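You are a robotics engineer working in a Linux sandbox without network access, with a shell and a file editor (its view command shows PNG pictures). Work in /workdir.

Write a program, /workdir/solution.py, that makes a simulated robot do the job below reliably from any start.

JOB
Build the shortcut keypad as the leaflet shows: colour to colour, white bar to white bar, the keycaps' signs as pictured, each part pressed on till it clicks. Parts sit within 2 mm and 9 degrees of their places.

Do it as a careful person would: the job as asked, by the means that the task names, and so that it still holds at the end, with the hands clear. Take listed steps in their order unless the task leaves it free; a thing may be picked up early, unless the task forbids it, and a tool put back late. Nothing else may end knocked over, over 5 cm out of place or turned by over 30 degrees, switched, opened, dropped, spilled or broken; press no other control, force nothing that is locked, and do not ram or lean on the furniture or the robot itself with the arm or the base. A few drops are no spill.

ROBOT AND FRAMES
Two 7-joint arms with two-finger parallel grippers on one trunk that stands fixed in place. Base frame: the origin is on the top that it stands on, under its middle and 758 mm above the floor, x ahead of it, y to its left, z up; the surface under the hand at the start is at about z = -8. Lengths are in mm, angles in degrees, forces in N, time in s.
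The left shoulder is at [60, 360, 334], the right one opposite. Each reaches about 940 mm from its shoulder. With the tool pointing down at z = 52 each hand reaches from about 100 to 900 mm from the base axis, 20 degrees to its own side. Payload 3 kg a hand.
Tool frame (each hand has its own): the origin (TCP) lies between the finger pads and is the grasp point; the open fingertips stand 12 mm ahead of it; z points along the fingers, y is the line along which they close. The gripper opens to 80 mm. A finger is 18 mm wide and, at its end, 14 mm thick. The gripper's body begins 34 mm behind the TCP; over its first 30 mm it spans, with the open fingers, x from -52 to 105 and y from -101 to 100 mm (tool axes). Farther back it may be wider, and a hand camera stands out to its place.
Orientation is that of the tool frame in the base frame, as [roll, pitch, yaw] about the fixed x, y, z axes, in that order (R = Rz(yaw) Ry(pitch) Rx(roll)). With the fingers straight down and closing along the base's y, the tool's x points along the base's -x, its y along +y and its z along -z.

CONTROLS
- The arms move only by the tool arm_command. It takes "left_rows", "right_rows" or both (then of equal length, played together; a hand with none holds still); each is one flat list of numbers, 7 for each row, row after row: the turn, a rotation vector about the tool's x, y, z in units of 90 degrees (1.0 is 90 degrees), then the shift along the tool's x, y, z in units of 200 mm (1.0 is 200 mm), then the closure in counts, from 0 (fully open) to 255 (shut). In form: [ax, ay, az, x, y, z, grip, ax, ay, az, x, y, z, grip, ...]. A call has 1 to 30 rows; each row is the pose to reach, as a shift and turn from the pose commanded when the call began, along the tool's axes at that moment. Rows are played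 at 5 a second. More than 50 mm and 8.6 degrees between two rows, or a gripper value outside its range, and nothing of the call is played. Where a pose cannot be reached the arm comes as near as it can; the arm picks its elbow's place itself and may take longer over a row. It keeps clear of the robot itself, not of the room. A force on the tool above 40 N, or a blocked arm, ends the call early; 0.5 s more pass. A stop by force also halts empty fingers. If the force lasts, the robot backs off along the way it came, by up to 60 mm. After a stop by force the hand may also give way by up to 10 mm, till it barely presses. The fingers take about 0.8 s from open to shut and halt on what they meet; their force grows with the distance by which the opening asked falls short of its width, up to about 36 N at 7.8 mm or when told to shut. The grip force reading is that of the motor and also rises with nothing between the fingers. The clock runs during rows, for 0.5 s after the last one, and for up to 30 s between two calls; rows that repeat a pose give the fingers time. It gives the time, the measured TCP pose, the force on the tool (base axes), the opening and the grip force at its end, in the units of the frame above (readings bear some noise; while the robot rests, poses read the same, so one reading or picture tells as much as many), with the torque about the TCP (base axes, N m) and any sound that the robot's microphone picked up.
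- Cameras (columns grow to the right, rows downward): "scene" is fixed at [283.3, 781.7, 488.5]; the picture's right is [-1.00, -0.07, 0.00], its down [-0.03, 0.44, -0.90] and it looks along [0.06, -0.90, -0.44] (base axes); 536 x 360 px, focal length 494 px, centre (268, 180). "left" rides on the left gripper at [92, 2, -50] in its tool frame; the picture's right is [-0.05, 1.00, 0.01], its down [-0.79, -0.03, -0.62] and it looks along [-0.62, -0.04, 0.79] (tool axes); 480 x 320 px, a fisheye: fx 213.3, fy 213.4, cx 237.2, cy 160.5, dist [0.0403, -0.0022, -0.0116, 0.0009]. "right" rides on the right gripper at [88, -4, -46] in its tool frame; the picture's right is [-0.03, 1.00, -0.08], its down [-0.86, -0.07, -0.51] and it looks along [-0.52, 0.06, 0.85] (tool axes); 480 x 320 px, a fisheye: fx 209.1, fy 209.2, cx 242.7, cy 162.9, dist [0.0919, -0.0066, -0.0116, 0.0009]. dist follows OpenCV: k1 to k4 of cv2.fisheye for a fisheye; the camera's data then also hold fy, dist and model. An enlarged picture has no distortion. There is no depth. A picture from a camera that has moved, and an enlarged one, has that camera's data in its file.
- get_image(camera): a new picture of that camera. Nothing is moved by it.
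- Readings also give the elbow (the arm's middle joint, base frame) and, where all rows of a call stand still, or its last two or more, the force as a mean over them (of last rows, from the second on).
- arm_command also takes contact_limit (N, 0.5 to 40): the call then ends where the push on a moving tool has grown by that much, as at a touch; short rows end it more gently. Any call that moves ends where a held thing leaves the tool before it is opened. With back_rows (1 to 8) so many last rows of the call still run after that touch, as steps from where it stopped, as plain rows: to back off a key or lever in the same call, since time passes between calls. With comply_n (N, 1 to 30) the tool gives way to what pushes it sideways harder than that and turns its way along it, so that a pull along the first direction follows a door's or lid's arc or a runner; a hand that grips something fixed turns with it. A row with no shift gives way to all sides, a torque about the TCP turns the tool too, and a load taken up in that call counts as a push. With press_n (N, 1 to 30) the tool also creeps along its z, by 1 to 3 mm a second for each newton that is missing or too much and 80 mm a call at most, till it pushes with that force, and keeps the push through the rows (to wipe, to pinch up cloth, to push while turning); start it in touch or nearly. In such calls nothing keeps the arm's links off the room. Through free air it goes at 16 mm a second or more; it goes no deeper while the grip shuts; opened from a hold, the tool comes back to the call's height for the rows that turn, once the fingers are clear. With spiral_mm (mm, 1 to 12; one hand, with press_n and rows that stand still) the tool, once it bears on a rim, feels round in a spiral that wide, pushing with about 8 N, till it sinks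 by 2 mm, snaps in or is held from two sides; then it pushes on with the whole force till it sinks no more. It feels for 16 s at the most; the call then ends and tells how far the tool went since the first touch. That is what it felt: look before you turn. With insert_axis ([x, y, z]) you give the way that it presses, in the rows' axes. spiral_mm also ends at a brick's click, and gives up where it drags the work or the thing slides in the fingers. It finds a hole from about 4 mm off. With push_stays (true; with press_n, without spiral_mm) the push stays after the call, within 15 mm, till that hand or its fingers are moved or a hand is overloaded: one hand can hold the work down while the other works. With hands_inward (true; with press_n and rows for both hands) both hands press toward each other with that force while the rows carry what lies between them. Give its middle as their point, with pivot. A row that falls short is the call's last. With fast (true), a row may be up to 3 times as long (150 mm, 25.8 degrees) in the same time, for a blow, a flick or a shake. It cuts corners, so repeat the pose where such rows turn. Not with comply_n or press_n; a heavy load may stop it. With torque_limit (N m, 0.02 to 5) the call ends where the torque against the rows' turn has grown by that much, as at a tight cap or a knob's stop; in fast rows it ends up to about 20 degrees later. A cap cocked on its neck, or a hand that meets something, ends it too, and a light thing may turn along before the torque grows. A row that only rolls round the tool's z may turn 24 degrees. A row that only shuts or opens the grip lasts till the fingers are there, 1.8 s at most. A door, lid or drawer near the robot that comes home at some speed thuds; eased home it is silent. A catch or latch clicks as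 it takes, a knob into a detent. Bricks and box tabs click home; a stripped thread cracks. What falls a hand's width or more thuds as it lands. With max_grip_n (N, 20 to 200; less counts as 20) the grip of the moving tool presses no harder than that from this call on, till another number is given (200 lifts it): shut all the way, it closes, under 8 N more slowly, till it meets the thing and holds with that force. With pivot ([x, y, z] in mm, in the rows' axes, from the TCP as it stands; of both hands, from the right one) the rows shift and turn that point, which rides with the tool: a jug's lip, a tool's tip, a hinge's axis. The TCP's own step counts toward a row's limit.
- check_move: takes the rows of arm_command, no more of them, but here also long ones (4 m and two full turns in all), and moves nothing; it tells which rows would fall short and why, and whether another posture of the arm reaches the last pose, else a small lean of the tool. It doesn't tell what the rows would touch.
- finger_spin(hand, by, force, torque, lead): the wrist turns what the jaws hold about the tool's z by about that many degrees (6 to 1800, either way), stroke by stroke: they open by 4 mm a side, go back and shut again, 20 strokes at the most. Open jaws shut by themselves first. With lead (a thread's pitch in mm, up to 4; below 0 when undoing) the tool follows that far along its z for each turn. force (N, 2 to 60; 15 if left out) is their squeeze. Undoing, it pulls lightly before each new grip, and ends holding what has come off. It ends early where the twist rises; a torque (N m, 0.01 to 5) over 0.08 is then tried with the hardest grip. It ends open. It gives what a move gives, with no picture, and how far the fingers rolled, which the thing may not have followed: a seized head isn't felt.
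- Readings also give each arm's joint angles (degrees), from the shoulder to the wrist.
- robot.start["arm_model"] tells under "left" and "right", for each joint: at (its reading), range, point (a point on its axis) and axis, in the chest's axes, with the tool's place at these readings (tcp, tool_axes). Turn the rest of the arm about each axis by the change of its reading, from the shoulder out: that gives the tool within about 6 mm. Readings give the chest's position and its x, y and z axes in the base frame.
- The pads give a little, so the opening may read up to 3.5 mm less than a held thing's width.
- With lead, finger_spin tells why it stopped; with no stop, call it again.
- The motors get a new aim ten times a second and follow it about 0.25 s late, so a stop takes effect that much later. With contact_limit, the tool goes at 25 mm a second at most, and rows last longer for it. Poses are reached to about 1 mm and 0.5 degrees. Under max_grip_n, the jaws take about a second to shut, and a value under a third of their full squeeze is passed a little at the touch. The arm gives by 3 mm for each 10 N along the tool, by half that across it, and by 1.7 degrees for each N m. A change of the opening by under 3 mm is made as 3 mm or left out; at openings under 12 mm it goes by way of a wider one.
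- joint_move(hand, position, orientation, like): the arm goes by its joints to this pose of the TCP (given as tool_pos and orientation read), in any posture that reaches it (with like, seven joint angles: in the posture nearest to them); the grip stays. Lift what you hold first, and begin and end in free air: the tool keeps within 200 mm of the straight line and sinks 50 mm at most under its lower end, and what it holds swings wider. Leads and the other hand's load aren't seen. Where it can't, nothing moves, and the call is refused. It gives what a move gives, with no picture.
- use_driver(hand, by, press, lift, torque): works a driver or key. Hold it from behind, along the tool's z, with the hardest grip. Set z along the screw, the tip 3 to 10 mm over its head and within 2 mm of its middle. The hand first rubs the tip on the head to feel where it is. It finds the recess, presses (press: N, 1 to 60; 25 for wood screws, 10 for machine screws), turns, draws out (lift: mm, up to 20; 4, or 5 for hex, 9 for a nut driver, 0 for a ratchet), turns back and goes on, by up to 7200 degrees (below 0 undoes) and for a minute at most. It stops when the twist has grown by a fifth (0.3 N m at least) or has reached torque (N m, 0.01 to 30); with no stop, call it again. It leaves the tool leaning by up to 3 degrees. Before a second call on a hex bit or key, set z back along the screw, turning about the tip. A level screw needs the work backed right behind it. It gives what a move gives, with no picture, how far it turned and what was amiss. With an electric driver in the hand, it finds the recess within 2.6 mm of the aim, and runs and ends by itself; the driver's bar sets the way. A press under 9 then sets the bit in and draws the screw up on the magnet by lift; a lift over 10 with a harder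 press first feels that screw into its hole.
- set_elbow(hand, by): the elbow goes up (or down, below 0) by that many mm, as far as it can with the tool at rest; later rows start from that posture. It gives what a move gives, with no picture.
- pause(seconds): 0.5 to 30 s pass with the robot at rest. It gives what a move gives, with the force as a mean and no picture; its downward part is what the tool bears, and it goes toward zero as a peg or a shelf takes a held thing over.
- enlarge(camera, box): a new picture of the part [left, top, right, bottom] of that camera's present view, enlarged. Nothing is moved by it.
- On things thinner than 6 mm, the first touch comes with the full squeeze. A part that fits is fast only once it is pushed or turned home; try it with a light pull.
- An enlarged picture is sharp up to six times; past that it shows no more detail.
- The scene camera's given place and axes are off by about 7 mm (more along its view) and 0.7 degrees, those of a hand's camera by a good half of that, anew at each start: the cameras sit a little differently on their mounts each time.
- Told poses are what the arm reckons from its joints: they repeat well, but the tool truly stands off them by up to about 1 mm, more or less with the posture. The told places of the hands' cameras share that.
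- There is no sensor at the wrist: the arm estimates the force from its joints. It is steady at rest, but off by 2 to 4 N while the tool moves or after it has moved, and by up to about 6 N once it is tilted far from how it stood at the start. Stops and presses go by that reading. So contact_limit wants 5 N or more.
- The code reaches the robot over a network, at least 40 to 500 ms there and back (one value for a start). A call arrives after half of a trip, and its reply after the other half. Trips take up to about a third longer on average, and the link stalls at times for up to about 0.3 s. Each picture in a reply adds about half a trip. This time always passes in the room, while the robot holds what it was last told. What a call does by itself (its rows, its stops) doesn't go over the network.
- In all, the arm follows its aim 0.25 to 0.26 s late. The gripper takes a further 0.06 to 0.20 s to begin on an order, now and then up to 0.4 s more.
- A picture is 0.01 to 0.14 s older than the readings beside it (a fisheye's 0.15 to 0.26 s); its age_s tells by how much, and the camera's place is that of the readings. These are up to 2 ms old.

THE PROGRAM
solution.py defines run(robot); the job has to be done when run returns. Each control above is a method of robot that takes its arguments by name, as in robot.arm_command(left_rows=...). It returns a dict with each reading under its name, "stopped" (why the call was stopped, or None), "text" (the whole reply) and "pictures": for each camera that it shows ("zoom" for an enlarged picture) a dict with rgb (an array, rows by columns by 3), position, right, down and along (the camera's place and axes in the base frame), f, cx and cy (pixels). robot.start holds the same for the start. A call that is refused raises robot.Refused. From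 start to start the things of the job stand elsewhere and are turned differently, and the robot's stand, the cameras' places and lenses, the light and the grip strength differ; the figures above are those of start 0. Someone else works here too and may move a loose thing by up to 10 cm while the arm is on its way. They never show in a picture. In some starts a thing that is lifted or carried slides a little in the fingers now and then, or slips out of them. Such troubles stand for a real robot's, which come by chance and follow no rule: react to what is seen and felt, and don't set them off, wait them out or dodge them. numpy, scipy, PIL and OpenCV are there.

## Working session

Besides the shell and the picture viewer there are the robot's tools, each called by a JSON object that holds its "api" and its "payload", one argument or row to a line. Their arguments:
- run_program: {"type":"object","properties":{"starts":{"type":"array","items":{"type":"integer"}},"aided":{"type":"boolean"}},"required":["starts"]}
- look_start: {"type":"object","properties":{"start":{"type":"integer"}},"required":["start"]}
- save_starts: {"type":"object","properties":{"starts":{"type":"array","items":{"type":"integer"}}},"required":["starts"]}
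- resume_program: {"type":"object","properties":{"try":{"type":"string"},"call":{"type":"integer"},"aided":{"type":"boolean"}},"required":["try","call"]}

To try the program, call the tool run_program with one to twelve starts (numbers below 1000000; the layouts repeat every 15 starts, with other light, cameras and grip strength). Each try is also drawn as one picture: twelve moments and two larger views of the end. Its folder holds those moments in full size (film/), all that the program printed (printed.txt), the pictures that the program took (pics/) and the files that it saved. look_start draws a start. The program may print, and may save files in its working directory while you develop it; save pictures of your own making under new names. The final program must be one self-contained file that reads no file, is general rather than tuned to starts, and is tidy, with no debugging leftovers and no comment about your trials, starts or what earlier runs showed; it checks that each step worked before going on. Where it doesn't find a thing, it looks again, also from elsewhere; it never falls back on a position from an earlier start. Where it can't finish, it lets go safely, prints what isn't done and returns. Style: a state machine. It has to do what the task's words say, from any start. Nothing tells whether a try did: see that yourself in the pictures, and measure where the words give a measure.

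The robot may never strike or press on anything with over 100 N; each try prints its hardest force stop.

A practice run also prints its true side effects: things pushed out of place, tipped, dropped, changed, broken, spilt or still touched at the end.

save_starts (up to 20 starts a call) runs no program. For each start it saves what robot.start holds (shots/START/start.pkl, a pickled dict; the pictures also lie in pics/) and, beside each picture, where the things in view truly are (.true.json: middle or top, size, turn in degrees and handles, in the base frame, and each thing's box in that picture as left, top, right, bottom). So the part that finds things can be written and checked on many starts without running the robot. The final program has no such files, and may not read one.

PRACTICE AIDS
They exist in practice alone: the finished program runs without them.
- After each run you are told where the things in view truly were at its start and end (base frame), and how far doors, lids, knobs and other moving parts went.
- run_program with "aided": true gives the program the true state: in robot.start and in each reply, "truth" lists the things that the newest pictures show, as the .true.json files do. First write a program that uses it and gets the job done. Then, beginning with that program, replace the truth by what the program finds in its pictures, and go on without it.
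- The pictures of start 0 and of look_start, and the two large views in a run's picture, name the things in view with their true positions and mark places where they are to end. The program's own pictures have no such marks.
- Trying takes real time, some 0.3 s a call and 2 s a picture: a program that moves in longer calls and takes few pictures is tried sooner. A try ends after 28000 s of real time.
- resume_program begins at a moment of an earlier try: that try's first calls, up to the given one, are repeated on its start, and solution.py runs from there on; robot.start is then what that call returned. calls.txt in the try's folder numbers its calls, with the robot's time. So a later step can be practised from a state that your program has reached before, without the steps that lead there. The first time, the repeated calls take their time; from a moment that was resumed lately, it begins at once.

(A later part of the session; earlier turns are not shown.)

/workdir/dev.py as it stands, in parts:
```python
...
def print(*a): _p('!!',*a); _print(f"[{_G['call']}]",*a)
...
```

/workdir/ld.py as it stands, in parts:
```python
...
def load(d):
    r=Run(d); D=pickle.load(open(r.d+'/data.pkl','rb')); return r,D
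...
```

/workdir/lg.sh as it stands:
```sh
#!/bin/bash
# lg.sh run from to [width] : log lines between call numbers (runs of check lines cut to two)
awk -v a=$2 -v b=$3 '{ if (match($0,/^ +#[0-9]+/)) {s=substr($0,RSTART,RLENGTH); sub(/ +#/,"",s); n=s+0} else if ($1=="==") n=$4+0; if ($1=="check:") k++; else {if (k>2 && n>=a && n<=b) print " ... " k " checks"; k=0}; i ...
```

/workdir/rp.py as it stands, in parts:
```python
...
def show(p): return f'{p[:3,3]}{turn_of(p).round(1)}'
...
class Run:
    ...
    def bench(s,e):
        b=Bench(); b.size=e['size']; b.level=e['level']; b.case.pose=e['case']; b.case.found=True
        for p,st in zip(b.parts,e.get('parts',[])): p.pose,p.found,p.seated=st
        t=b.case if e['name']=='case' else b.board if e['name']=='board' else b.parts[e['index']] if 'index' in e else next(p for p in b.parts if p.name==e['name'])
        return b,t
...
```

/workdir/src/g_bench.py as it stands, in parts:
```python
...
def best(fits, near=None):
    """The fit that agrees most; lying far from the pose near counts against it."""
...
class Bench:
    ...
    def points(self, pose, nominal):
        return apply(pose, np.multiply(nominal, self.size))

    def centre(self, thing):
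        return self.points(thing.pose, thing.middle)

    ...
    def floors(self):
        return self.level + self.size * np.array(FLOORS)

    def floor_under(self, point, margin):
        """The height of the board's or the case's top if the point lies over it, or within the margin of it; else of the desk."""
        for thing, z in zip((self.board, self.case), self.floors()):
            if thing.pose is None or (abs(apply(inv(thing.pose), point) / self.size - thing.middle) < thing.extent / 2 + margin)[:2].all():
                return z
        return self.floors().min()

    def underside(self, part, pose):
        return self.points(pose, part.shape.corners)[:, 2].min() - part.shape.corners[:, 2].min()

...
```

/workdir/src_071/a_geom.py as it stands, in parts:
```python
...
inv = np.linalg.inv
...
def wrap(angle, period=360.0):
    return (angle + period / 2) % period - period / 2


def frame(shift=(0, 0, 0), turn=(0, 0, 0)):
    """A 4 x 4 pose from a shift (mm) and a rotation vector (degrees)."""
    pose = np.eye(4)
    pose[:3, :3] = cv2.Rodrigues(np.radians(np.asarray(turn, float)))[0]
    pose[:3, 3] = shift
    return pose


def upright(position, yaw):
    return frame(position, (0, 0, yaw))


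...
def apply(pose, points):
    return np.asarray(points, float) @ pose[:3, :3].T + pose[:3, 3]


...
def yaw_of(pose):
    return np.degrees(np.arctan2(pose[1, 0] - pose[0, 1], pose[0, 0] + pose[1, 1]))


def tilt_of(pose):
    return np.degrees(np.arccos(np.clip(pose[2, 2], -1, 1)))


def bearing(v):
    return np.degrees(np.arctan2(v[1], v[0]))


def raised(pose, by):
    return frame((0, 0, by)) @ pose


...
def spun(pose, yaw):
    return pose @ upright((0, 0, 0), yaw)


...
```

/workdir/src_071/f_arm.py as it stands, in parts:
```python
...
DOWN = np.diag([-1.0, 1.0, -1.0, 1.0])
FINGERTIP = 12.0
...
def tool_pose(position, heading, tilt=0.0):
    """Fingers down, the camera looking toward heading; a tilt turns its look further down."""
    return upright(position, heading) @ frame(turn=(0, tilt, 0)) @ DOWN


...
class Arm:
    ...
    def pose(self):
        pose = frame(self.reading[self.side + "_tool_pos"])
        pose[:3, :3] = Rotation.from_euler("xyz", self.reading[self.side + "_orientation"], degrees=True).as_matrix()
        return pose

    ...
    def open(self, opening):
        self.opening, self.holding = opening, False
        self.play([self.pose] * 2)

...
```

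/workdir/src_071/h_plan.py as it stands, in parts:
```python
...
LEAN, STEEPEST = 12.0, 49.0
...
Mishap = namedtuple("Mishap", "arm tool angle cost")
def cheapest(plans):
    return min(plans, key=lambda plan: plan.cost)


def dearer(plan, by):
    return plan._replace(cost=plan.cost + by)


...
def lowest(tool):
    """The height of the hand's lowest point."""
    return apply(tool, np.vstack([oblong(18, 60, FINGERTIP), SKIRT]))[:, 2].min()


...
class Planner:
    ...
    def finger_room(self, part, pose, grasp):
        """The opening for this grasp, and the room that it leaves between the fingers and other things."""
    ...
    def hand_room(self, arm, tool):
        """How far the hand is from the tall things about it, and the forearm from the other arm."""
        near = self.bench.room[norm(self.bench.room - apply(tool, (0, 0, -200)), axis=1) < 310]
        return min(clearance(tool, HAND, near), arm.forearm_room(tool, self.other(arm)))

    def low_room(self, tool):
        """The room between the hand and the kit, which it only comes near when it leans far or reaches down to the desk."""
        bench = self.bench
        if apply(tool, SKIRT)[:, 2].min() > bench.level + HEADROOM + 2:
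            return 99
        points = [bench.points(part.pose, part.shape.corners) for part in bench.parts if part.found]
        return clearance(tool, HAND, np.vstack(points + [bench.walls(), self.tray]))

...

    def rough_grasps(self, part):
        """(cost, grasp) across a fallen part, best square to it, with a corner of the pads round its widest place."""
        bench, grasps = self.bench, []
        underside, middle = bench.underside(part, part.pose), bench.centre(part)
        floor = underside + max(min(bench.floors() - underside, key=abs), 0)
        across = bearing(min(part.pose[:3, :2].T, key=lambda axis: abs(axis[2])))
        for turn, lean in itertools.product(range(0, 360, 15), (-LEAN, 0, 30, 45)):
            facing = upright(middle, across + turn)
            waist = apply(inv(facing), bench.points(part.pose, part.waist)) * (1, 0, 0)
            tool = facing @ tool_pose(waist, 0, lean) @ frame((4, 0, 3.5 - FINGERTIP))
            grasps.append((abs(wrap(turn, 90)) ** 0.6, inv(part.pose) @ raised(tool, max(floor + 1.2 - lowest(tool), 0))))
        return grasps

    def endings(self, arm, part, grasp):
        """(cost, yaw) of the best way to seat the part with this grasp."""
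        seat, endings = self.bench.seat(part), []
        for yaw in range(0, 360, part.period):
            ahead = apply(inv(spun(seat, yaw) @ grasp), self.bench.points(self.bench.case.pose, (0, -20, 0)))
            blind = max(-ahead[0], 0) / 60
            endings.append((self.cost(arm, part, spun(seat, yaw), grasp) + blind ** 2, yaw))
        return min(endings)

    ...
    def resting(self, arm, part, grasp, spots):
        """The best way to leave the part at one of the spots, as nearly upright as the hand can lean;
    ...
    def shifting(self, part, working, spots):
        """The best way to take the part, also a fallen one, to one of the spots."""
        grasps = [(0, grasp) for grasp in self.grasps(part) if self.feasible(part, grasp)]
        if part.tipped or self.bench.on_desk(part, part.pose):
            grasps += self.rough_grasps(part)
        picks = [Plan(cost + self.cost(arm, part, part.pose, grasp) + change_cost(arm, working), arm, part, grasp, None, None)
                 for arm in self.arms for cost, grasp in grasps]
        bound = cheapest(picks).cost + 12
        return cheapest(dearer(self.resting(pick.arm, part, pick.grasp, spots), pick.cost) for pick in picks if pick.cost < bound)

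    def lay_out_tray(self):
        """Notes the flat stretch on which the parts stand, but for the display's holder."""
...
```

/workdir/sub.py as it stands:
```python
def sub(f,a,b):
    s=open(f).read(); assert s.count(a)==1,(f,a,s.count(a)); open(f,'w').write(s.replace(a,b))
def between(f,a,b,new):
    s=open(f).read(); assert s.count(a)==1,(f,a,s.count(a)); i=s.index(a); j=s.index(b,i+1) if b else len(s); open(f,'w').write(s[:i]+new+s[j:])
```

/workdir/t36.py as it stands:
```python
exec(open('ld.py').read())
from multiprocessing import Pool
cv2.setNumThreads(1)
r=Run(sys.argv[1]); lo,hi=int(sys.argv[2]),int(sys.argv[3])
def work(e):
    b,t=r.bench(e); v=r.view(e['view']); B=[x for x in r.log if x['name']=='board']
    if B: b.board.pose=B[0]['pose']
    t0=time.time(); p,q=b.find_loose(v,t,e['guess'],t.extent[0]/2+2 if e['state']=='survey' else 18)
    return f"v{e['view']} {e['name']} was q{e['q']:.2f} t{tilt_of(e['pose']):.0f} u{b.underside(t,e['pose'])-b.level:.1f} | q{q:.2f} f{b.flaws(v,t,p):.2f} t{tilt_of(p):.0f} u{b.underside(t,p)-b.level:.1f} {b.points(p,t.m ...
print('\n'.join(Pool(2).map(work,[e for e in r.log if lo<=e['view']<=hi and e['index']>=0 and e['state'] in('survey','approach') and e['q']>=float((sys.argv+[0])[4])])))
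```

```bash
cd /workdir && cat > e.py <<'E'
from sub import *
between('src/g_bench.py','    def floor_under(','    def underside(','''    def floor_under(self, point, margin):
        """The height of the top of the switch, board or case that the point lies over, or within the margin of; else of the desk."""
        board, case, desk, switch = self.floors()
        tops = [(part, switch) for part in self.parts if part.seated and part.kind == "switch"]
        for thing, z in tops + [(self.board, board), (self.case, case)]:
            if thing.pose is None or (abs(apply(inv(thing.pose), point) / self.size - thing.middle) < thing.extent / 2 + margin)[:2].all():
                return z
        return desk

''')
E
python e.py; time timeout 550 python t36.py 072_start205 211 223 0.6
cat > t78.py <<'E'
exec(open('ld.py').read())
def setup(run,view,side=0):
    r=Run(run); e=[e for e in r.log if e['view']==view][-1]
    b,t=r.bench(e); t.pose=e['pose']; t.found=True
    b.room=np.load(r.d+'/room.npy')
    st=pickle.load(open('shots/12/start.pkl','rb'))
    class R: start=st
    arms=[Arm(R,s) for s in ('left','right')]
    for a in arms:
        a.reading=dict(st); a.reading['left_joint angles']=[0,-50,0,100,0,130,0]; a.reading['right_joint angles']=[0,-50,0,100,0,130,0]
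    bb=[x for x in r.log if x['name']=='board'][0]; b.board.pose=bb['pose']
    b0,_=r.bench(bb); p0=Planner(b0,arms); p0.lay_out_tray()
    p=Planner(b,arms); p.tray=p0.tray
    return b,t,p,arms
def tell(p,pl):
    t=pl.part.pose@pl.grasp; b=p.bench
    return f"cost {pl.cost:.1f} {pl.arm.side} {pl.part.name} rest tilt {None if pl.rest is None else round(tilt_of(pl.rest))} lean {bearing((-t[2,2],t[2,0])):.0f} heading {yaw_of(t@DOWN):.0f} waist in tool {apply(inv(t),b.points(pl.part.pose,pl.part.waist))} low {lowest(t)-b.level:.1f} fingers {np.array(p.finger_room(pl.part,pl.part.pose,pl.grasp))} hand {p.hand_room(pl.arm,t):.0f} {p.low_room(t):.0f}"
if __name__=='__main__':
    for a in sys.argv[1:]:
        run,view=a.split(':'); b,t,p,arms=setup(run,int(view)); t0=time.time(); pl=p.best(t,arms[0]); print(a,tell(p,pl),round(time.time()-t0,1))
        print('   in case',show(inv(b.case.pose)@t.pose),'tool',show(inv(b.case.pose)@t.pose@pl.grasp@DOWN))
E
python t78.py 072_start202:168 072_start203:215 072_start205:451
```

```text
v211 purple keycap was q0.79 t0 u-0.3 | q0.79 f0.00 t0 u10.0 [258.68  70.39  28.87] 0.1s
v213 purple keycap was q0.82 t0 u-0.3 | q0.82 f0.00 t0 u10.0 [259.46  71.76  28.87] 0.1s
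v215 purple keycap was q0.78 t0 u-0.3 | q0.78 f0.00 t0 u10.0 [258.49  71.09  28.87] 0.1s
v217 purple keycap was q0.64 t0 u0.8 | q0.64 f0.00 t0 u11.1 [258.76  70.52  30.01] 6.1s
v220 purple keycap was q0.66 t9 u-0.3 | q0.66 f0.00 t9 u10.0 [259.45  70.46  30.14] 6.1s
v223 purple keycap was q0.76 t0 u-0.3 | q0.76 f0.00 t0 u10.0 [258.88  70.71  28.87] 0.1s
072_start202:168 cost 13.1 left green keycap rest tilt 0 lean 30 heading -163 waist in tool [-5.98  0.01 11.93] low 2.8 fingers [21.24 -0.41] hand 99 13 0.8
   in case [10.77  5.57  4.02][-1.8 33.5  6.4] tool [11.79  5.68 17.7 ][-1.7 30.   6.4]
072_start203:215 cost 29.0 left orange keycap rest tilt 85 lean -0 heading -93 waist in tool [-4.   -0.    7.92] low -15.9 fingers [26.08  6.1 ] hand 1 99 0.8
   in case [ -14.64 -128.37  -11.71][ 95.6 -19.2 -16.2] tool [ -13.29 -125.07   -3.84][   0.     0.  -112.2]
072_start205:451 cost 26.6 left knob rest tilt 80 lean -0 heading 2 waist in tool [-4.   -0.35  8.53] low -13.0 fingers [32.   55.77] hand 29 99 0.6
   in case [161.5  -24.61  -9.94][-84.   20.8 -22.2] tool [160.86 -18.    -0.88][-0.   0.   2.3]
real	0m6.959s
user	0m13.542s
sys	0m0.089s
```

```bash
cd /workdir && ./lg.sh 072_start205 1405 1409 170 | head -8; for f in $(grep -l "fingers missed" runs/0[5-7]*/log.txt); do echo $f; grep -B4 "fingers missed" $f | sed 's/F \[.*gap/gap/' | cut -c1-90 | awk '/gap/{printf "%s ", $NF} /!!/{print}'; done
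```

```text
 #1405 3r [389.5, 90.3, 49.9] Fz 0.0 gap 32.3 
 CENTRE 0.6 [389.6 90.91 12.66] calls 1 first [1. 0.09] left [-0.1 -0.61]
 #1406 16r {'contact_limit': 8} [389.5, 90.4, 12.7] Fz 0.4 gap 32.3 
 #1407 2r [389.5, 90.3, 12.7] Fz 0.6 gap 18.5 
 #1408 2r [389.5, 90.3, 12.7] Fz 0.6 gap 12.3 
 #1409 2r [389.5, 90.3, 12.6] Fz 0.7 gap 32.3 
!! Setback in grip: the fingers missed the knob
!! GAVE UP knob
runs/056_start160/log.txt
29.9 thing 16.2 29.2 !! Setback in grip: the fingers missed the green keycap
runs/066_start191/log.txt
39.8 27.8 18.5 39.6 !! Setback in grip: the fingers missed the display
runs/072_start197/log.txt
39.6 28.6 18.2 40.1 !! Setback in grip: the fingers missed the display
runs/072_start200/log.txt
28.4 thi 14.9 27.9 !! Setback in grip: the fingers missed the green keycap
runs/072_start202/log.txt
29.2 th 16.2 29.2 !! Setback in grip: the fingers missed the blue keycap
runs/072_start205/log.txt
32.3 18.5 12.3 32.3 !! Setback in grip: the fingers missed the knob
```

```bash
cd /workdir && cat > e.py <<'E'
from sub import *
between('src/h_plan.py','    def rough_grasps(','    def endings(','''    def rough_grasps(self, part):
        """(cost, grasp) across a fallen part: best square to it, with a corner of the pads round its widest place;
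        between close neighbours also higher up."""
        bench, grasps = self.bench, []
        underside, middle = bench.underside(part, part.pose), bench.centre(part)
        floor = underside + max(min(bench.floors() - underside, key=abs), 0)
        across = bearing(min(part.pose[:3, :2].T, key=lambda axis: abs(axis[2])))
        for turn, lean, (aside, higher) in itertools.product(range(0, 360, 15), (-LEAN, 0, 30, 45), ((4, 0), (0, 3), (0, 6.5))):
            facing = upright(middle, across + turn)
            waist = apply(inv(facing), bench.points(part.pose, part.waist)) * (1, 0, 0)
            tool = facing @ tool_pose(waist, 0, lean) @ frame((aside, 0, 3.5 - FINGERTIP))
            tool = raised(tool, max(floor + 1.2 - lowest(tool), 0) + higher)
            grasps.append((abs(wrap(turn, 90)) ** 0.6 + 1.2 * higher, inv(part.pose) @ tool))
        return grasps

''')
sub('src/h_plan.py','''        bound = cheapest(picks).cost + 12
        return cheapest(dearer(self.resting(pick.arm, part, pick.grasp, spots), pick.cost) for pick in picks if pick.cost < bound)
''','''        picks.sort(key=lambda pick: pick.cost)
        return cheapest(dearer(self.resting(pick.arm, part, pick.grasp, spots), pick.cost)
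                        for pick in picks[:120] if pick.cost < picks[0].cost + 12)
''')
E
python e.py; cat > t79.py <<'E'
exec(open('t78.py').read().split("if __name__")[0])
run,view=sys.argv[1].split(':'); b,t,p,arms=setup(run,int(view))
for k in range(5):
    t0=time.time(); pl=p.best(t,arms[0]); print(tell(p,pl),round(time.time()-t0,1)); goal=t.pose@pl.grasp
    p.mishaps+=[Mishap(either, spun(goal, turn), 26, 8) for either in arms for turn in (0, 180)]
E
python t79.py 072_start202:168; python t79.py 072_start203:215
```

```text
cost 8.3 left green keycap rest tilt 0 lean -0 heading 17 waist in tool [-0.   -0.01 15.46] low 7.8 fingers [21.24  0.75] hand 99 99 2.8
cost 13.1 left green keycap rest tilt 0 lean 30 heading -163 waist in tool [-5.98  0.01 11.93] low 2.8 fingers [21.24 -0.41] hand 99 13 3.1
cost 16.2 left green keycap rest tilt 15 lean 30 heading 17 waist in tool [-5.29 -0.01 17.65] low 7.4 fingers [21.24  0.71] hand 71 99 3.0
cost 16.3 left green keycap rest tilt 0 lean -0 heading 17 waist in tool [-0.   -0.01 15.46] low 7.8 fingers [21.24  0.75] hand 99 99 3.2
cost 18.6 left green keycap rest tilt 16 lean -0 heading -13 waist in tool [ 0.    1.3  18.96] low 11.3 fingers [31.31  6.57] hand 99 99 2.9
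cost 29.0 left orange keycap rest tilt 85 lean -0 heading -93 waist in tool [-4.   -0.    7.92] low -15.9 fingers [26.08  6.1 ] hand 1 99 2.3
cost 35.3 left orange keycap rest tilt 87 lean -0 heading -123 waist in tool [-4.   -2.32  7.92] low -15.9 fingers [23.1   2.32] hand 3 99 2.1
cost 37.0 left orange keycap rest tilt 85 lean -0 heading -93 waist in tool [-4.   -0.    7.92] low -15.9 fingers [26.08  6.1 ] hand 1 99 2.0
cost 43.3 left orange keycap rest tilt 87 lean -0 heading -123 waist in tool [-4.   -2.32  7.92] low -15.9 fingers [23.1   2.32] hand 3 99 1.9
cost 45.0 left orange keycap rest tilt 85 lean -0 heading -93 waist in tool [-4.   -0.    7.92] low -15.9 fingers [26.08  6.1 ] hand 1 99 2.1
```

```bash
cd /workdir && ls && cat mk.sh && cat x1.py && wc -l src/*
```

```text
__pycache__
ba.py
br.sh
cal13.npy
cal13.pkl
dev.py
e.py
exp1.py
exp2.py
hues.pkl
k1.py
ld.py
lg.sh
lib0.py
log.txt
m1.py
m2.py
meas.py
meas_case.py
mk.sh
mont.py
off.py
pics
pm.py
rect.py
rows66.pkl
rp.py
runs
shots
sm.sh
solution.py
solution_040.py
src
src_023
src_031
src_036
src_041
src_043
src_045
src_047
src_048
src_049
src_050
src_052
src_056
src_058
src_065
src_071
start0
strays.pkl
sub.py
survey.py
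t1.py
t10.py
t11.py
t12.py
t13.py
t14.py
t15.py
t16.py
t17.py
t18.py
t19.py
t2.py
t20.py
t21.py
t22.py
t23.py
t24.py
t25.py
t26.py
t27.py
t28.py
t29.py
t3.py
t30.py
t31.py
t32.py
t33.py
t34.py
t35.py
t36.py
t37.py
t38.py
t39.py
t4.py
t40.py
t41.py
t42.py
t43.py
t44.py
t45.py
t46.py
t47.py
t48.py
t49.py
t5.py
t50.py
t51.py
t52.py
t53.py
t54.py
t55.py
t56.py
t57.py
t58.py
t59.py
t6.py
t60.py
t61.py
t62.py
t63.py
t64.py
t65.py
t66.py
t67.py
t68.py
t69.py
t7.py
t70.py
t71.py
t72.py
t73.py
t74.py
t75.py
t76.py
t77.py
t78.py
t79.py
t8.py
t9.py
tab.py
v
views13.pkl
x1.py
x10.py
x11.py
x12.py
x13.py
x14.py
x15.py
x2.py
x3.py
x4.py
x5.py
x6.py
x7.py
x8.py
x9.py
#!/bin/sh
cd /workdir; if [ "$1" = final ]; then cat src/[a-z]_*.py > solution.py; else cat src/[a-z]_*.py dev.py $1 > solution.py; fi; python -m py_compile solution.py && wc -l solution.py
PATIENCE=16
    84 src/a_geom.py
    92 src/b_shape.py
   136 src/c_kit.py
   227 src/d_fit.py
   115 src/e_spot.py
   295 src/f_arm.py
   290 src/g_bench.py
   283 src/h_plan.py
   561 src/i_job.py
  2083 total
```

```bash
cd /workdir && cp -r src src_073 && ./mk.sh final && sed -n 1,330p solution.py
```

```text
2083 solution.py
import itertools
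from collections import namedtuple
from contextlib import suppress

import cv2
import numpy as np
from numpy.lib.stride_tricks import sliding_window_view
from scipy.ndimage import gaussian_filter1d
from scipy.optimize import least_squares, linear_sum_assignment
from scipy.spatial import ConvexHull, cKDTree
from scipy.spatial.transform import Rotation


# ---------------------------------------------------------------- geometry

inv = np.linalg.inv
norm = np.linalg.norm


def unit(v):
    v = np.asarray(v, float)
    return v / np.maximum(np.linalg.norm(v, axis=-1, keepdims=True), 1e-9)


def wrap(angle, period=360.0):
    return (angle + period / 2) % period - period / 2


def frame(shift=(0, 0, 0), turn=(0, 0, 0)):
    """A 4 x 4 pose from a shift (mm) and a rotation vector (degrees)."""
    pose = np.eye(4)
    pose[:3, :3] = cv2.Rodrigues(np.radians(np.asarray(turn, float)))[0]
    pose[:3, 3] = shift
    return pose


def upright(position, yaw):
    return frame(position, (0, 0, yaw))


def scaled(size):
    return np.diag([size, size, size, 1.0])


def apply(pose, points):
    return np.asarray(points, float) @ pose[:3, :3].T + pose[:3, 3]


def turn_of(pose):
    return Rotation.from_matrix(pose[:3, :3]).as_rotvec(degrees=True)


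def yaw_of(pose):
    return np.degrees(np.arctan2(pose[1, 0] - pose[0, 1], pose[0, 0] + pose[1, 1]))


def tilt_of(pose):
    return np.degrees(np.arccos(np.clip(pose[2, 2], -1, 1)))


def bearing(v):
    return np.degrees(np.arctan2(v[1], v[0]))


def raised(pose, by):
    return frame((0, 0, by)) @ pose


def at_height(pose, z):
    return raised(pose, z - pose[2, 3])


def spun(pose, yaw):
    return pose @ upright((0, 0, 0), yaw)


def alike(first, second, distance, angle):
    step = inv(first) @ second
    return norm(step[:3, 3]) <= distance and np.trace(step[:3, :3]) >= 1 + 2 * np.cos(np.radians(angle))


def around(point, radius):
    return point + radius * np.vstack([np.eye(3), -np.eye(3)])


# ---------------------------------------------------------------- edge models

PAINT = {"red": (190, 52, 48), "green": (55, 160, 75), "yellow": (210, 170, 42),
         "blue": (45, 90, 200), "orange": (215, 103, 47), "purple": (118, 68, 180),
         "white": (235, 235, 235), "dark": (68, 68, 70), "black": (30, 30, 32)}
HUES = {"red": 5, "orange": 24, "yellow": 47, "green": 122, "blue": 225, "purple": 273}
CHROMA = unit([[2, -1, -1], [0, 1, -1]]).T.astype(np.float32)


def chroma_of(colour):
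    return 0.8 * np.log(np.add(PAINT[colour], 20.0)) @ CHROMA


def contrasts(inside, outside="dark"):
    """Directions, in log colour, of the step into a paint from another: in plain light and under glare."""
    step = np.log(np.add(PAINT[inside], 20.0) / np.add(PAINT[outside], 20.0))
    hue = step - step.mean()
    return unit([step if inside in ("white", "black") else hue, hue if norm(hue) > 0.1 else step])


def oblong(width, depth, z, x=0.0, y=0.0):
    return np.array([[x + a * width / 2, y + b * depth / 2, z]
                     for a, b in ((-1, -1), (1, -1), (1, 1), (-1, 1))])


def disc(radius, z, x=0.0, y=0.0, sides=32):
    a = np.arange(sides) * 2 * np.pi / sides
    return np.c_[x + radius * np.cos(a), y + radius * np.sin(a), np.full(sides, z)]


def flanks(corners):
    """Points on the walls under a top with these corners."""
    rim = np.vstack(np.linspace(corners, np.roll(corners, 1, 0), 200))
    return np.vstack([rim] + [rim[::5] - (0, 0, depth) for depth in (4, 8, 12, 16)])


def cross(span, stroke, z):
    arm = np.array([[stroke, -stroke, 0], [span, -stroke, 0], [span, stroke, 0]]) / 2
    return np.vstack([apply(upright((0, 0, z), a), arm) for a in (0, 90, 180, 270)])


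class Shape:
    """Points along a thing's edges, spacing mm apart (in x, y and z), and the convex solids that can hide edges."""

    def __init__(self, spacing):
        self.spacing = spacing
        self.tints = [None]
        self.solids = []
        self.corners = np.zeros((0, 3))
        self.table = np.zeros((0, 18))

    def edge(self, a, b, inward, faces, tint, rounding=0.0, crease=True):
        if tint not in self.tints:
            self.tints.append(tint)
        a, b = np.asarray(a, float), np.asarray(b, float)
        count = max(1, int(norm((b - a) / self.spacing)))
        rest = np.r_[unit(b - a), unit(inward), faces[0], faces[1], self.tints.index(tint), rounding, crease]
        rows = [np.r_[a + (b - a) * (k + 1) / (count + 1), rest] for k in range(count)]
        self.table = np.vstack([self.table, rows])

    def mark(self, corners, tint=None):
        """A flat marking; its corners run anticlockwise as seen from outside."""
        following = np.roll(corners, -1, axis=0)
        face = unit(np.cross(corners, following).sum(0))
        for a, b in zip(corners, following):
            self.edge(a, b, np.cross(face, b - a), (face, face), tint)

    def solid(self, rings, tint=None, rounding=0.0, creases=False, edges=True):
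        """A convex body through level rings of corners, lowest first."""
        corners = np.vstack(rings)
        self.corners = np.vstack([self.corners, corners])
        walls = np.unique(ConvexHull(corners).equations.round(5), axis=0)
        self.solids.append(walls)
        if not edges:
            return
        middle, n = corners.mean(0), len(rings[0])
        faces = [unit(np.cross(np.roll(low, -1, axis=0) - low, high - low)) for low, high in zip(rings, rings[1:])]
        faces = [np.tile([0, 0, -1.0], (n, 1))] + faces + [np.tile([0, 0, 1.0], (n, 1))]
        for k, ring in enumerate(rings):
            for i in range(n):
                a, b = ring[i], ring[(i + 1) % n]
                self.edge(a, b, middle - a, (faces[k][i], faces[k + 1][i]), tint, rounding, creases)
                if k:
                    self.edge(rings[k - 1][i], a, middle - a, (faces[k][i - 1], faces[k][i]),
                              tint, rounding, creases and n == 4)

    def plug(self, rings):
        """A dark body under a part; it lies in shadow, and so has no edges, unless it is seen from below."""
        self.solid(rings, edges=False)
        for ring in rings:
            self.mark(ring[::-1])


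# ---------------------------------------------------------------- the kit
# Sizes are nominal (mm); the kit's true size is measured. The case's frame lies in its printed marks, on the
# green socket, with x toward the knobs. A part's frame lies in its foot and is parallel to it once the part sits.

SOCKETS = {"yellow": (31.0, 0.0), "green": (0.0, 0.0), "red": (-31.0, 0.0),
           "purple": (31.0, -40.68), "orange": (0.0, -40.68), "blue": (-31.0, -40.68)}
SLOT = (0.0, 39.6)
SHAFTS = ((72.66, 25.18), (72.66, -31.01))
FLOORS = (3.6, -0.3, -20.3, 10.1)  # the parts' board, the case's top, the desk, a seated switch's top
TIPPED = 8
LYING_TILTS = {"display": (39, 90, 180), "switch": (77, 90, 136), "keycap": (98.5, 180), "knob": (88,)}
MARKS = oblong(92, 114, 0, 0, 1)
CASE_TOP = oblong(144.9, 119.6, -0.3, 21.4, -4.09)
CASE_WALLS = np.vstack([flanks(CASE_TOP), *(disc(3, 12, *xy, 8) for xy in SHAFTS)])
BOARD_TOP = oblong(230.7, 163.7, 0)
BOARD_WALLS = flanks(BOARD_TOP - (0, 0, 1.5))


def board_shape():
    shape = Shape(5.0)
    shape.solid([BOARD_TOP - (0, 0, 24), BOARD_TOP], edges=False)
    shape.mark(BOARD_TOP)
    return shape


def case_shape():
    shape = Shape(3.1)
    for colour, (x, y) in SOCKETS.items():
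        shape.mark(oblong(22.75, 22.75, 0, x, y), (colour, "dark"))
        shape.mark(oblong(17.93, 17.93, 0, x, y), ("dark", colour))
        shape.mark(oblong(8.8, 2.8, 0, x, y + 14.05), ("white", "dark"))
    shape.mark(oblong(15.6, 2.8, 0, 0, 52.79), ("white", "dark"))
    shape.solid([CASE_TOP - (0, 0, 20), CASE_TOP], edges=False)
    for x, y in SHAFTS:
        shape.solid([disc(3.2, z, x, y, 8) for z in (-0.3, 12.56)], edges=False)
    return shape


def switch_shape(colour):
    shape = Shape(1.37)
    shape.solid([oblong(15.19, 15.19, 4.7), oblong(15.19, 15.19, 9.71), oblong(11.95, 11.95, 11.29)], (colour,))
    shape.solid([oblong(5.88, 5.88, 11.29), oblong(5.88, 5.88, 14.26), oblong(4.44, 4.44, 14.94)], creases=True)
    shape.plug([oblong(11.6, 11.6, 0), oblong(13.59, 13.59, 1.2), oblong(13.59, 13.59, 4.7)])
    shape.mark(oblong(11.95, 11.95, 11.29))
    shape.mark(cross(3.81, 0.91, 15.1), ("black", colour))
    shape.mark(oblong(8.76, 2.4, 11.45, 0, 4.64), ("white", colour))
    shape.mark(apply(frame((0, 7.7, 7.42), (-90, 0, 0)), oblong(8.9, 3.55, 0)), ("white", colour))
    return shape


def cap_shape(colour):
    shape, z = Shape(1.27), 11.11
    shape.solid([oblong(15.36, 15.36, 0.44), oblong(12.47, 12.47, 10.02)], (colour,), 1.0)
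    signs = {"red": [oblong(5.89, 5.89, z)], "green": [np.array([[-2.17, -2.99, z], [2.81, 0, z], [-2.17, 2.99, z]])],
             "yellow": [oblong(2.07, 6.34, z, x) for x in (-1.93, 1.93)], "blue": [oblong(7.82, 2.0, z)],
             "orange": [cross(7.85, 2.04, z)], "purple": [disc(3.22, z, sides=20)]}
    for sign in signs[colour]:
        shape.mark(sign, ("white", colour))
    shape.mark(oblong(6.2, 6.2, 0.2)[::-1])
    return shape


def knob_shape():
    shape = Shape(1.5)
    shape.solid([disc(10.2, 0), disc(10.2, 14.71), disc(9.37, 15.52)], creases=True)
    shape.mark(disc(3.05, 0, sides=16)[::-1], ("black", "dark"))
    return shape


def display_shape():
    shape = Shape((2.5, 1.25, 1.07))
    shape.solid([oblong(39.63, 18.44, z) for z in (6.68, 13.93)], None, 0.44, True)
    shape.plug([oblong(21.0, 3.6, 0), oblong(23.0, 5.6, 1.2), oblong(23.0, 5.6, 6.3)])
    shape.mark(oblong(34.88, 12.16, 14.87, 0, -1.66))
    shape.spacing = 1.37
    shape.mark(oblong(15.56, 2.8, 14.93, 0, 7.05), ("white", "dark"))
    return shape


def finger_shape(gap):
    shape = Shape(1.0)
    for side in (-1, 1):
        pad = [oblong(20, 15, z, 0, side * (gap / 2 + 7)) for z in (12.5, -6)]
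        shape.solid(pad, edges=False)
        shape.solid([pad[1], oblong(26, 24, -36, 0, side * (gap / 2 + 30))], edges=False)
    return shape


class Thing:
    """Something with an edge model; pose is where it was last seen, found whether that still holds."""

    def __init__(self, name, shape):
        self.name, self.shape = name, shape
        self.extent = np.ptp(shape.corners, axis=0)
        self.middle = shape.corners.min(0) + self.extent / 2
        self.pose = None
        self.found = self.round = False


class Part(Thing):
    """seat: its foot's place in the case's frame; period: the turn after which it looks the same;
    hold: the fingertips' height over its foot; tip: how far past its middle a leaning pad's lower corner lies;
    travel: how far it goes in from the first possible touch; entry: how far, once it is surely past the rim."""

    def __init__(self, kind, colour, shape, seat, period, hold, tip, travel):
        super().__init__(f"{colour} {kind}" if colour else kind, shape)
        self.kind, self.colour = kind, colour
        self.seat, self.period, self.hold, self.tip = np.array(seat), period, hold, tip
        self.travel, self.entry = travel, 0.88 * travel - 0.8
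        self.round = period < 90
        self.seated = False
        girth = norm(shape.corners[:, :2], axis=1)
        self.waist = shape.corners[girth > girth.max() - 0.1].mean(0)
        self.expected = None
        self.lying = self.attitudes(LYING_TILTS[kind], 90, 12)
        self.cocked, self.leaning = self.attitudes((14, 26, 40), 30, 10), self.attitudes(range(54, 180, 18), 30, 15)

    def attitudes(self, tilts, roll_step, yaw_step):
        """The ways in which the part can be turned at these tilts."""
        return [upright((0, 0, 0), yaw) @ spun(frame(turn=(tilt, 0, 0)), roll) for tilt in tilts
                for roll in range(0, self.period if tilt < 180 else 1, roll_step) for yaw in range(0, 360, yaw_step)]

    @property
    def tipped(self):
        return tilt_of(self.pose) > TIPPED


def leaflet_steps():
    """The parts in the leaflet's order: display, switches and keycaps row by row, knobs."""
    periods = {"green": 360, "yellow": 180, "blue": 180}
    return ([Part("display", None, display_shape(), (*SLOT, -6.1), 360, 7.6, 7.5, 5.8)]
            + [Part("switch", c, switch_shape(c), (*xy, -4.9), 360, 6.4, 5, 4.6) for c, xy in SOCKETS.items()]
            + [Part("keycap", c, cap_shape(c), (*xy, 6.8), periods.get(c, 90), 1.2, 0.8, 3.5) for c, xy in SOCKETS.items()]
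            + [Part("knob", None, knob_shape(), (*xy, 2.45), 30, 7.0, 8.8, 10.3) for xy in SHAFTS])

# ---------------------------------------------------------------- pictures and model fitting

GLARE = 200  # next to anything this bright, an edge counts whatever its colours


def camera_pose(picture):
    left, _, right = np.linalg.svd(np.array([picture["right"], picture["down"], picture["along"]], float).T)
    pose = frame(picture["position"])
    pose[:3, :3] = left @ right
    return pose


class Mount:
    """Where a hand's camera sits on the tool: as told, and as calibrated."""

    def __init__(self, told):
        self.told = told
```

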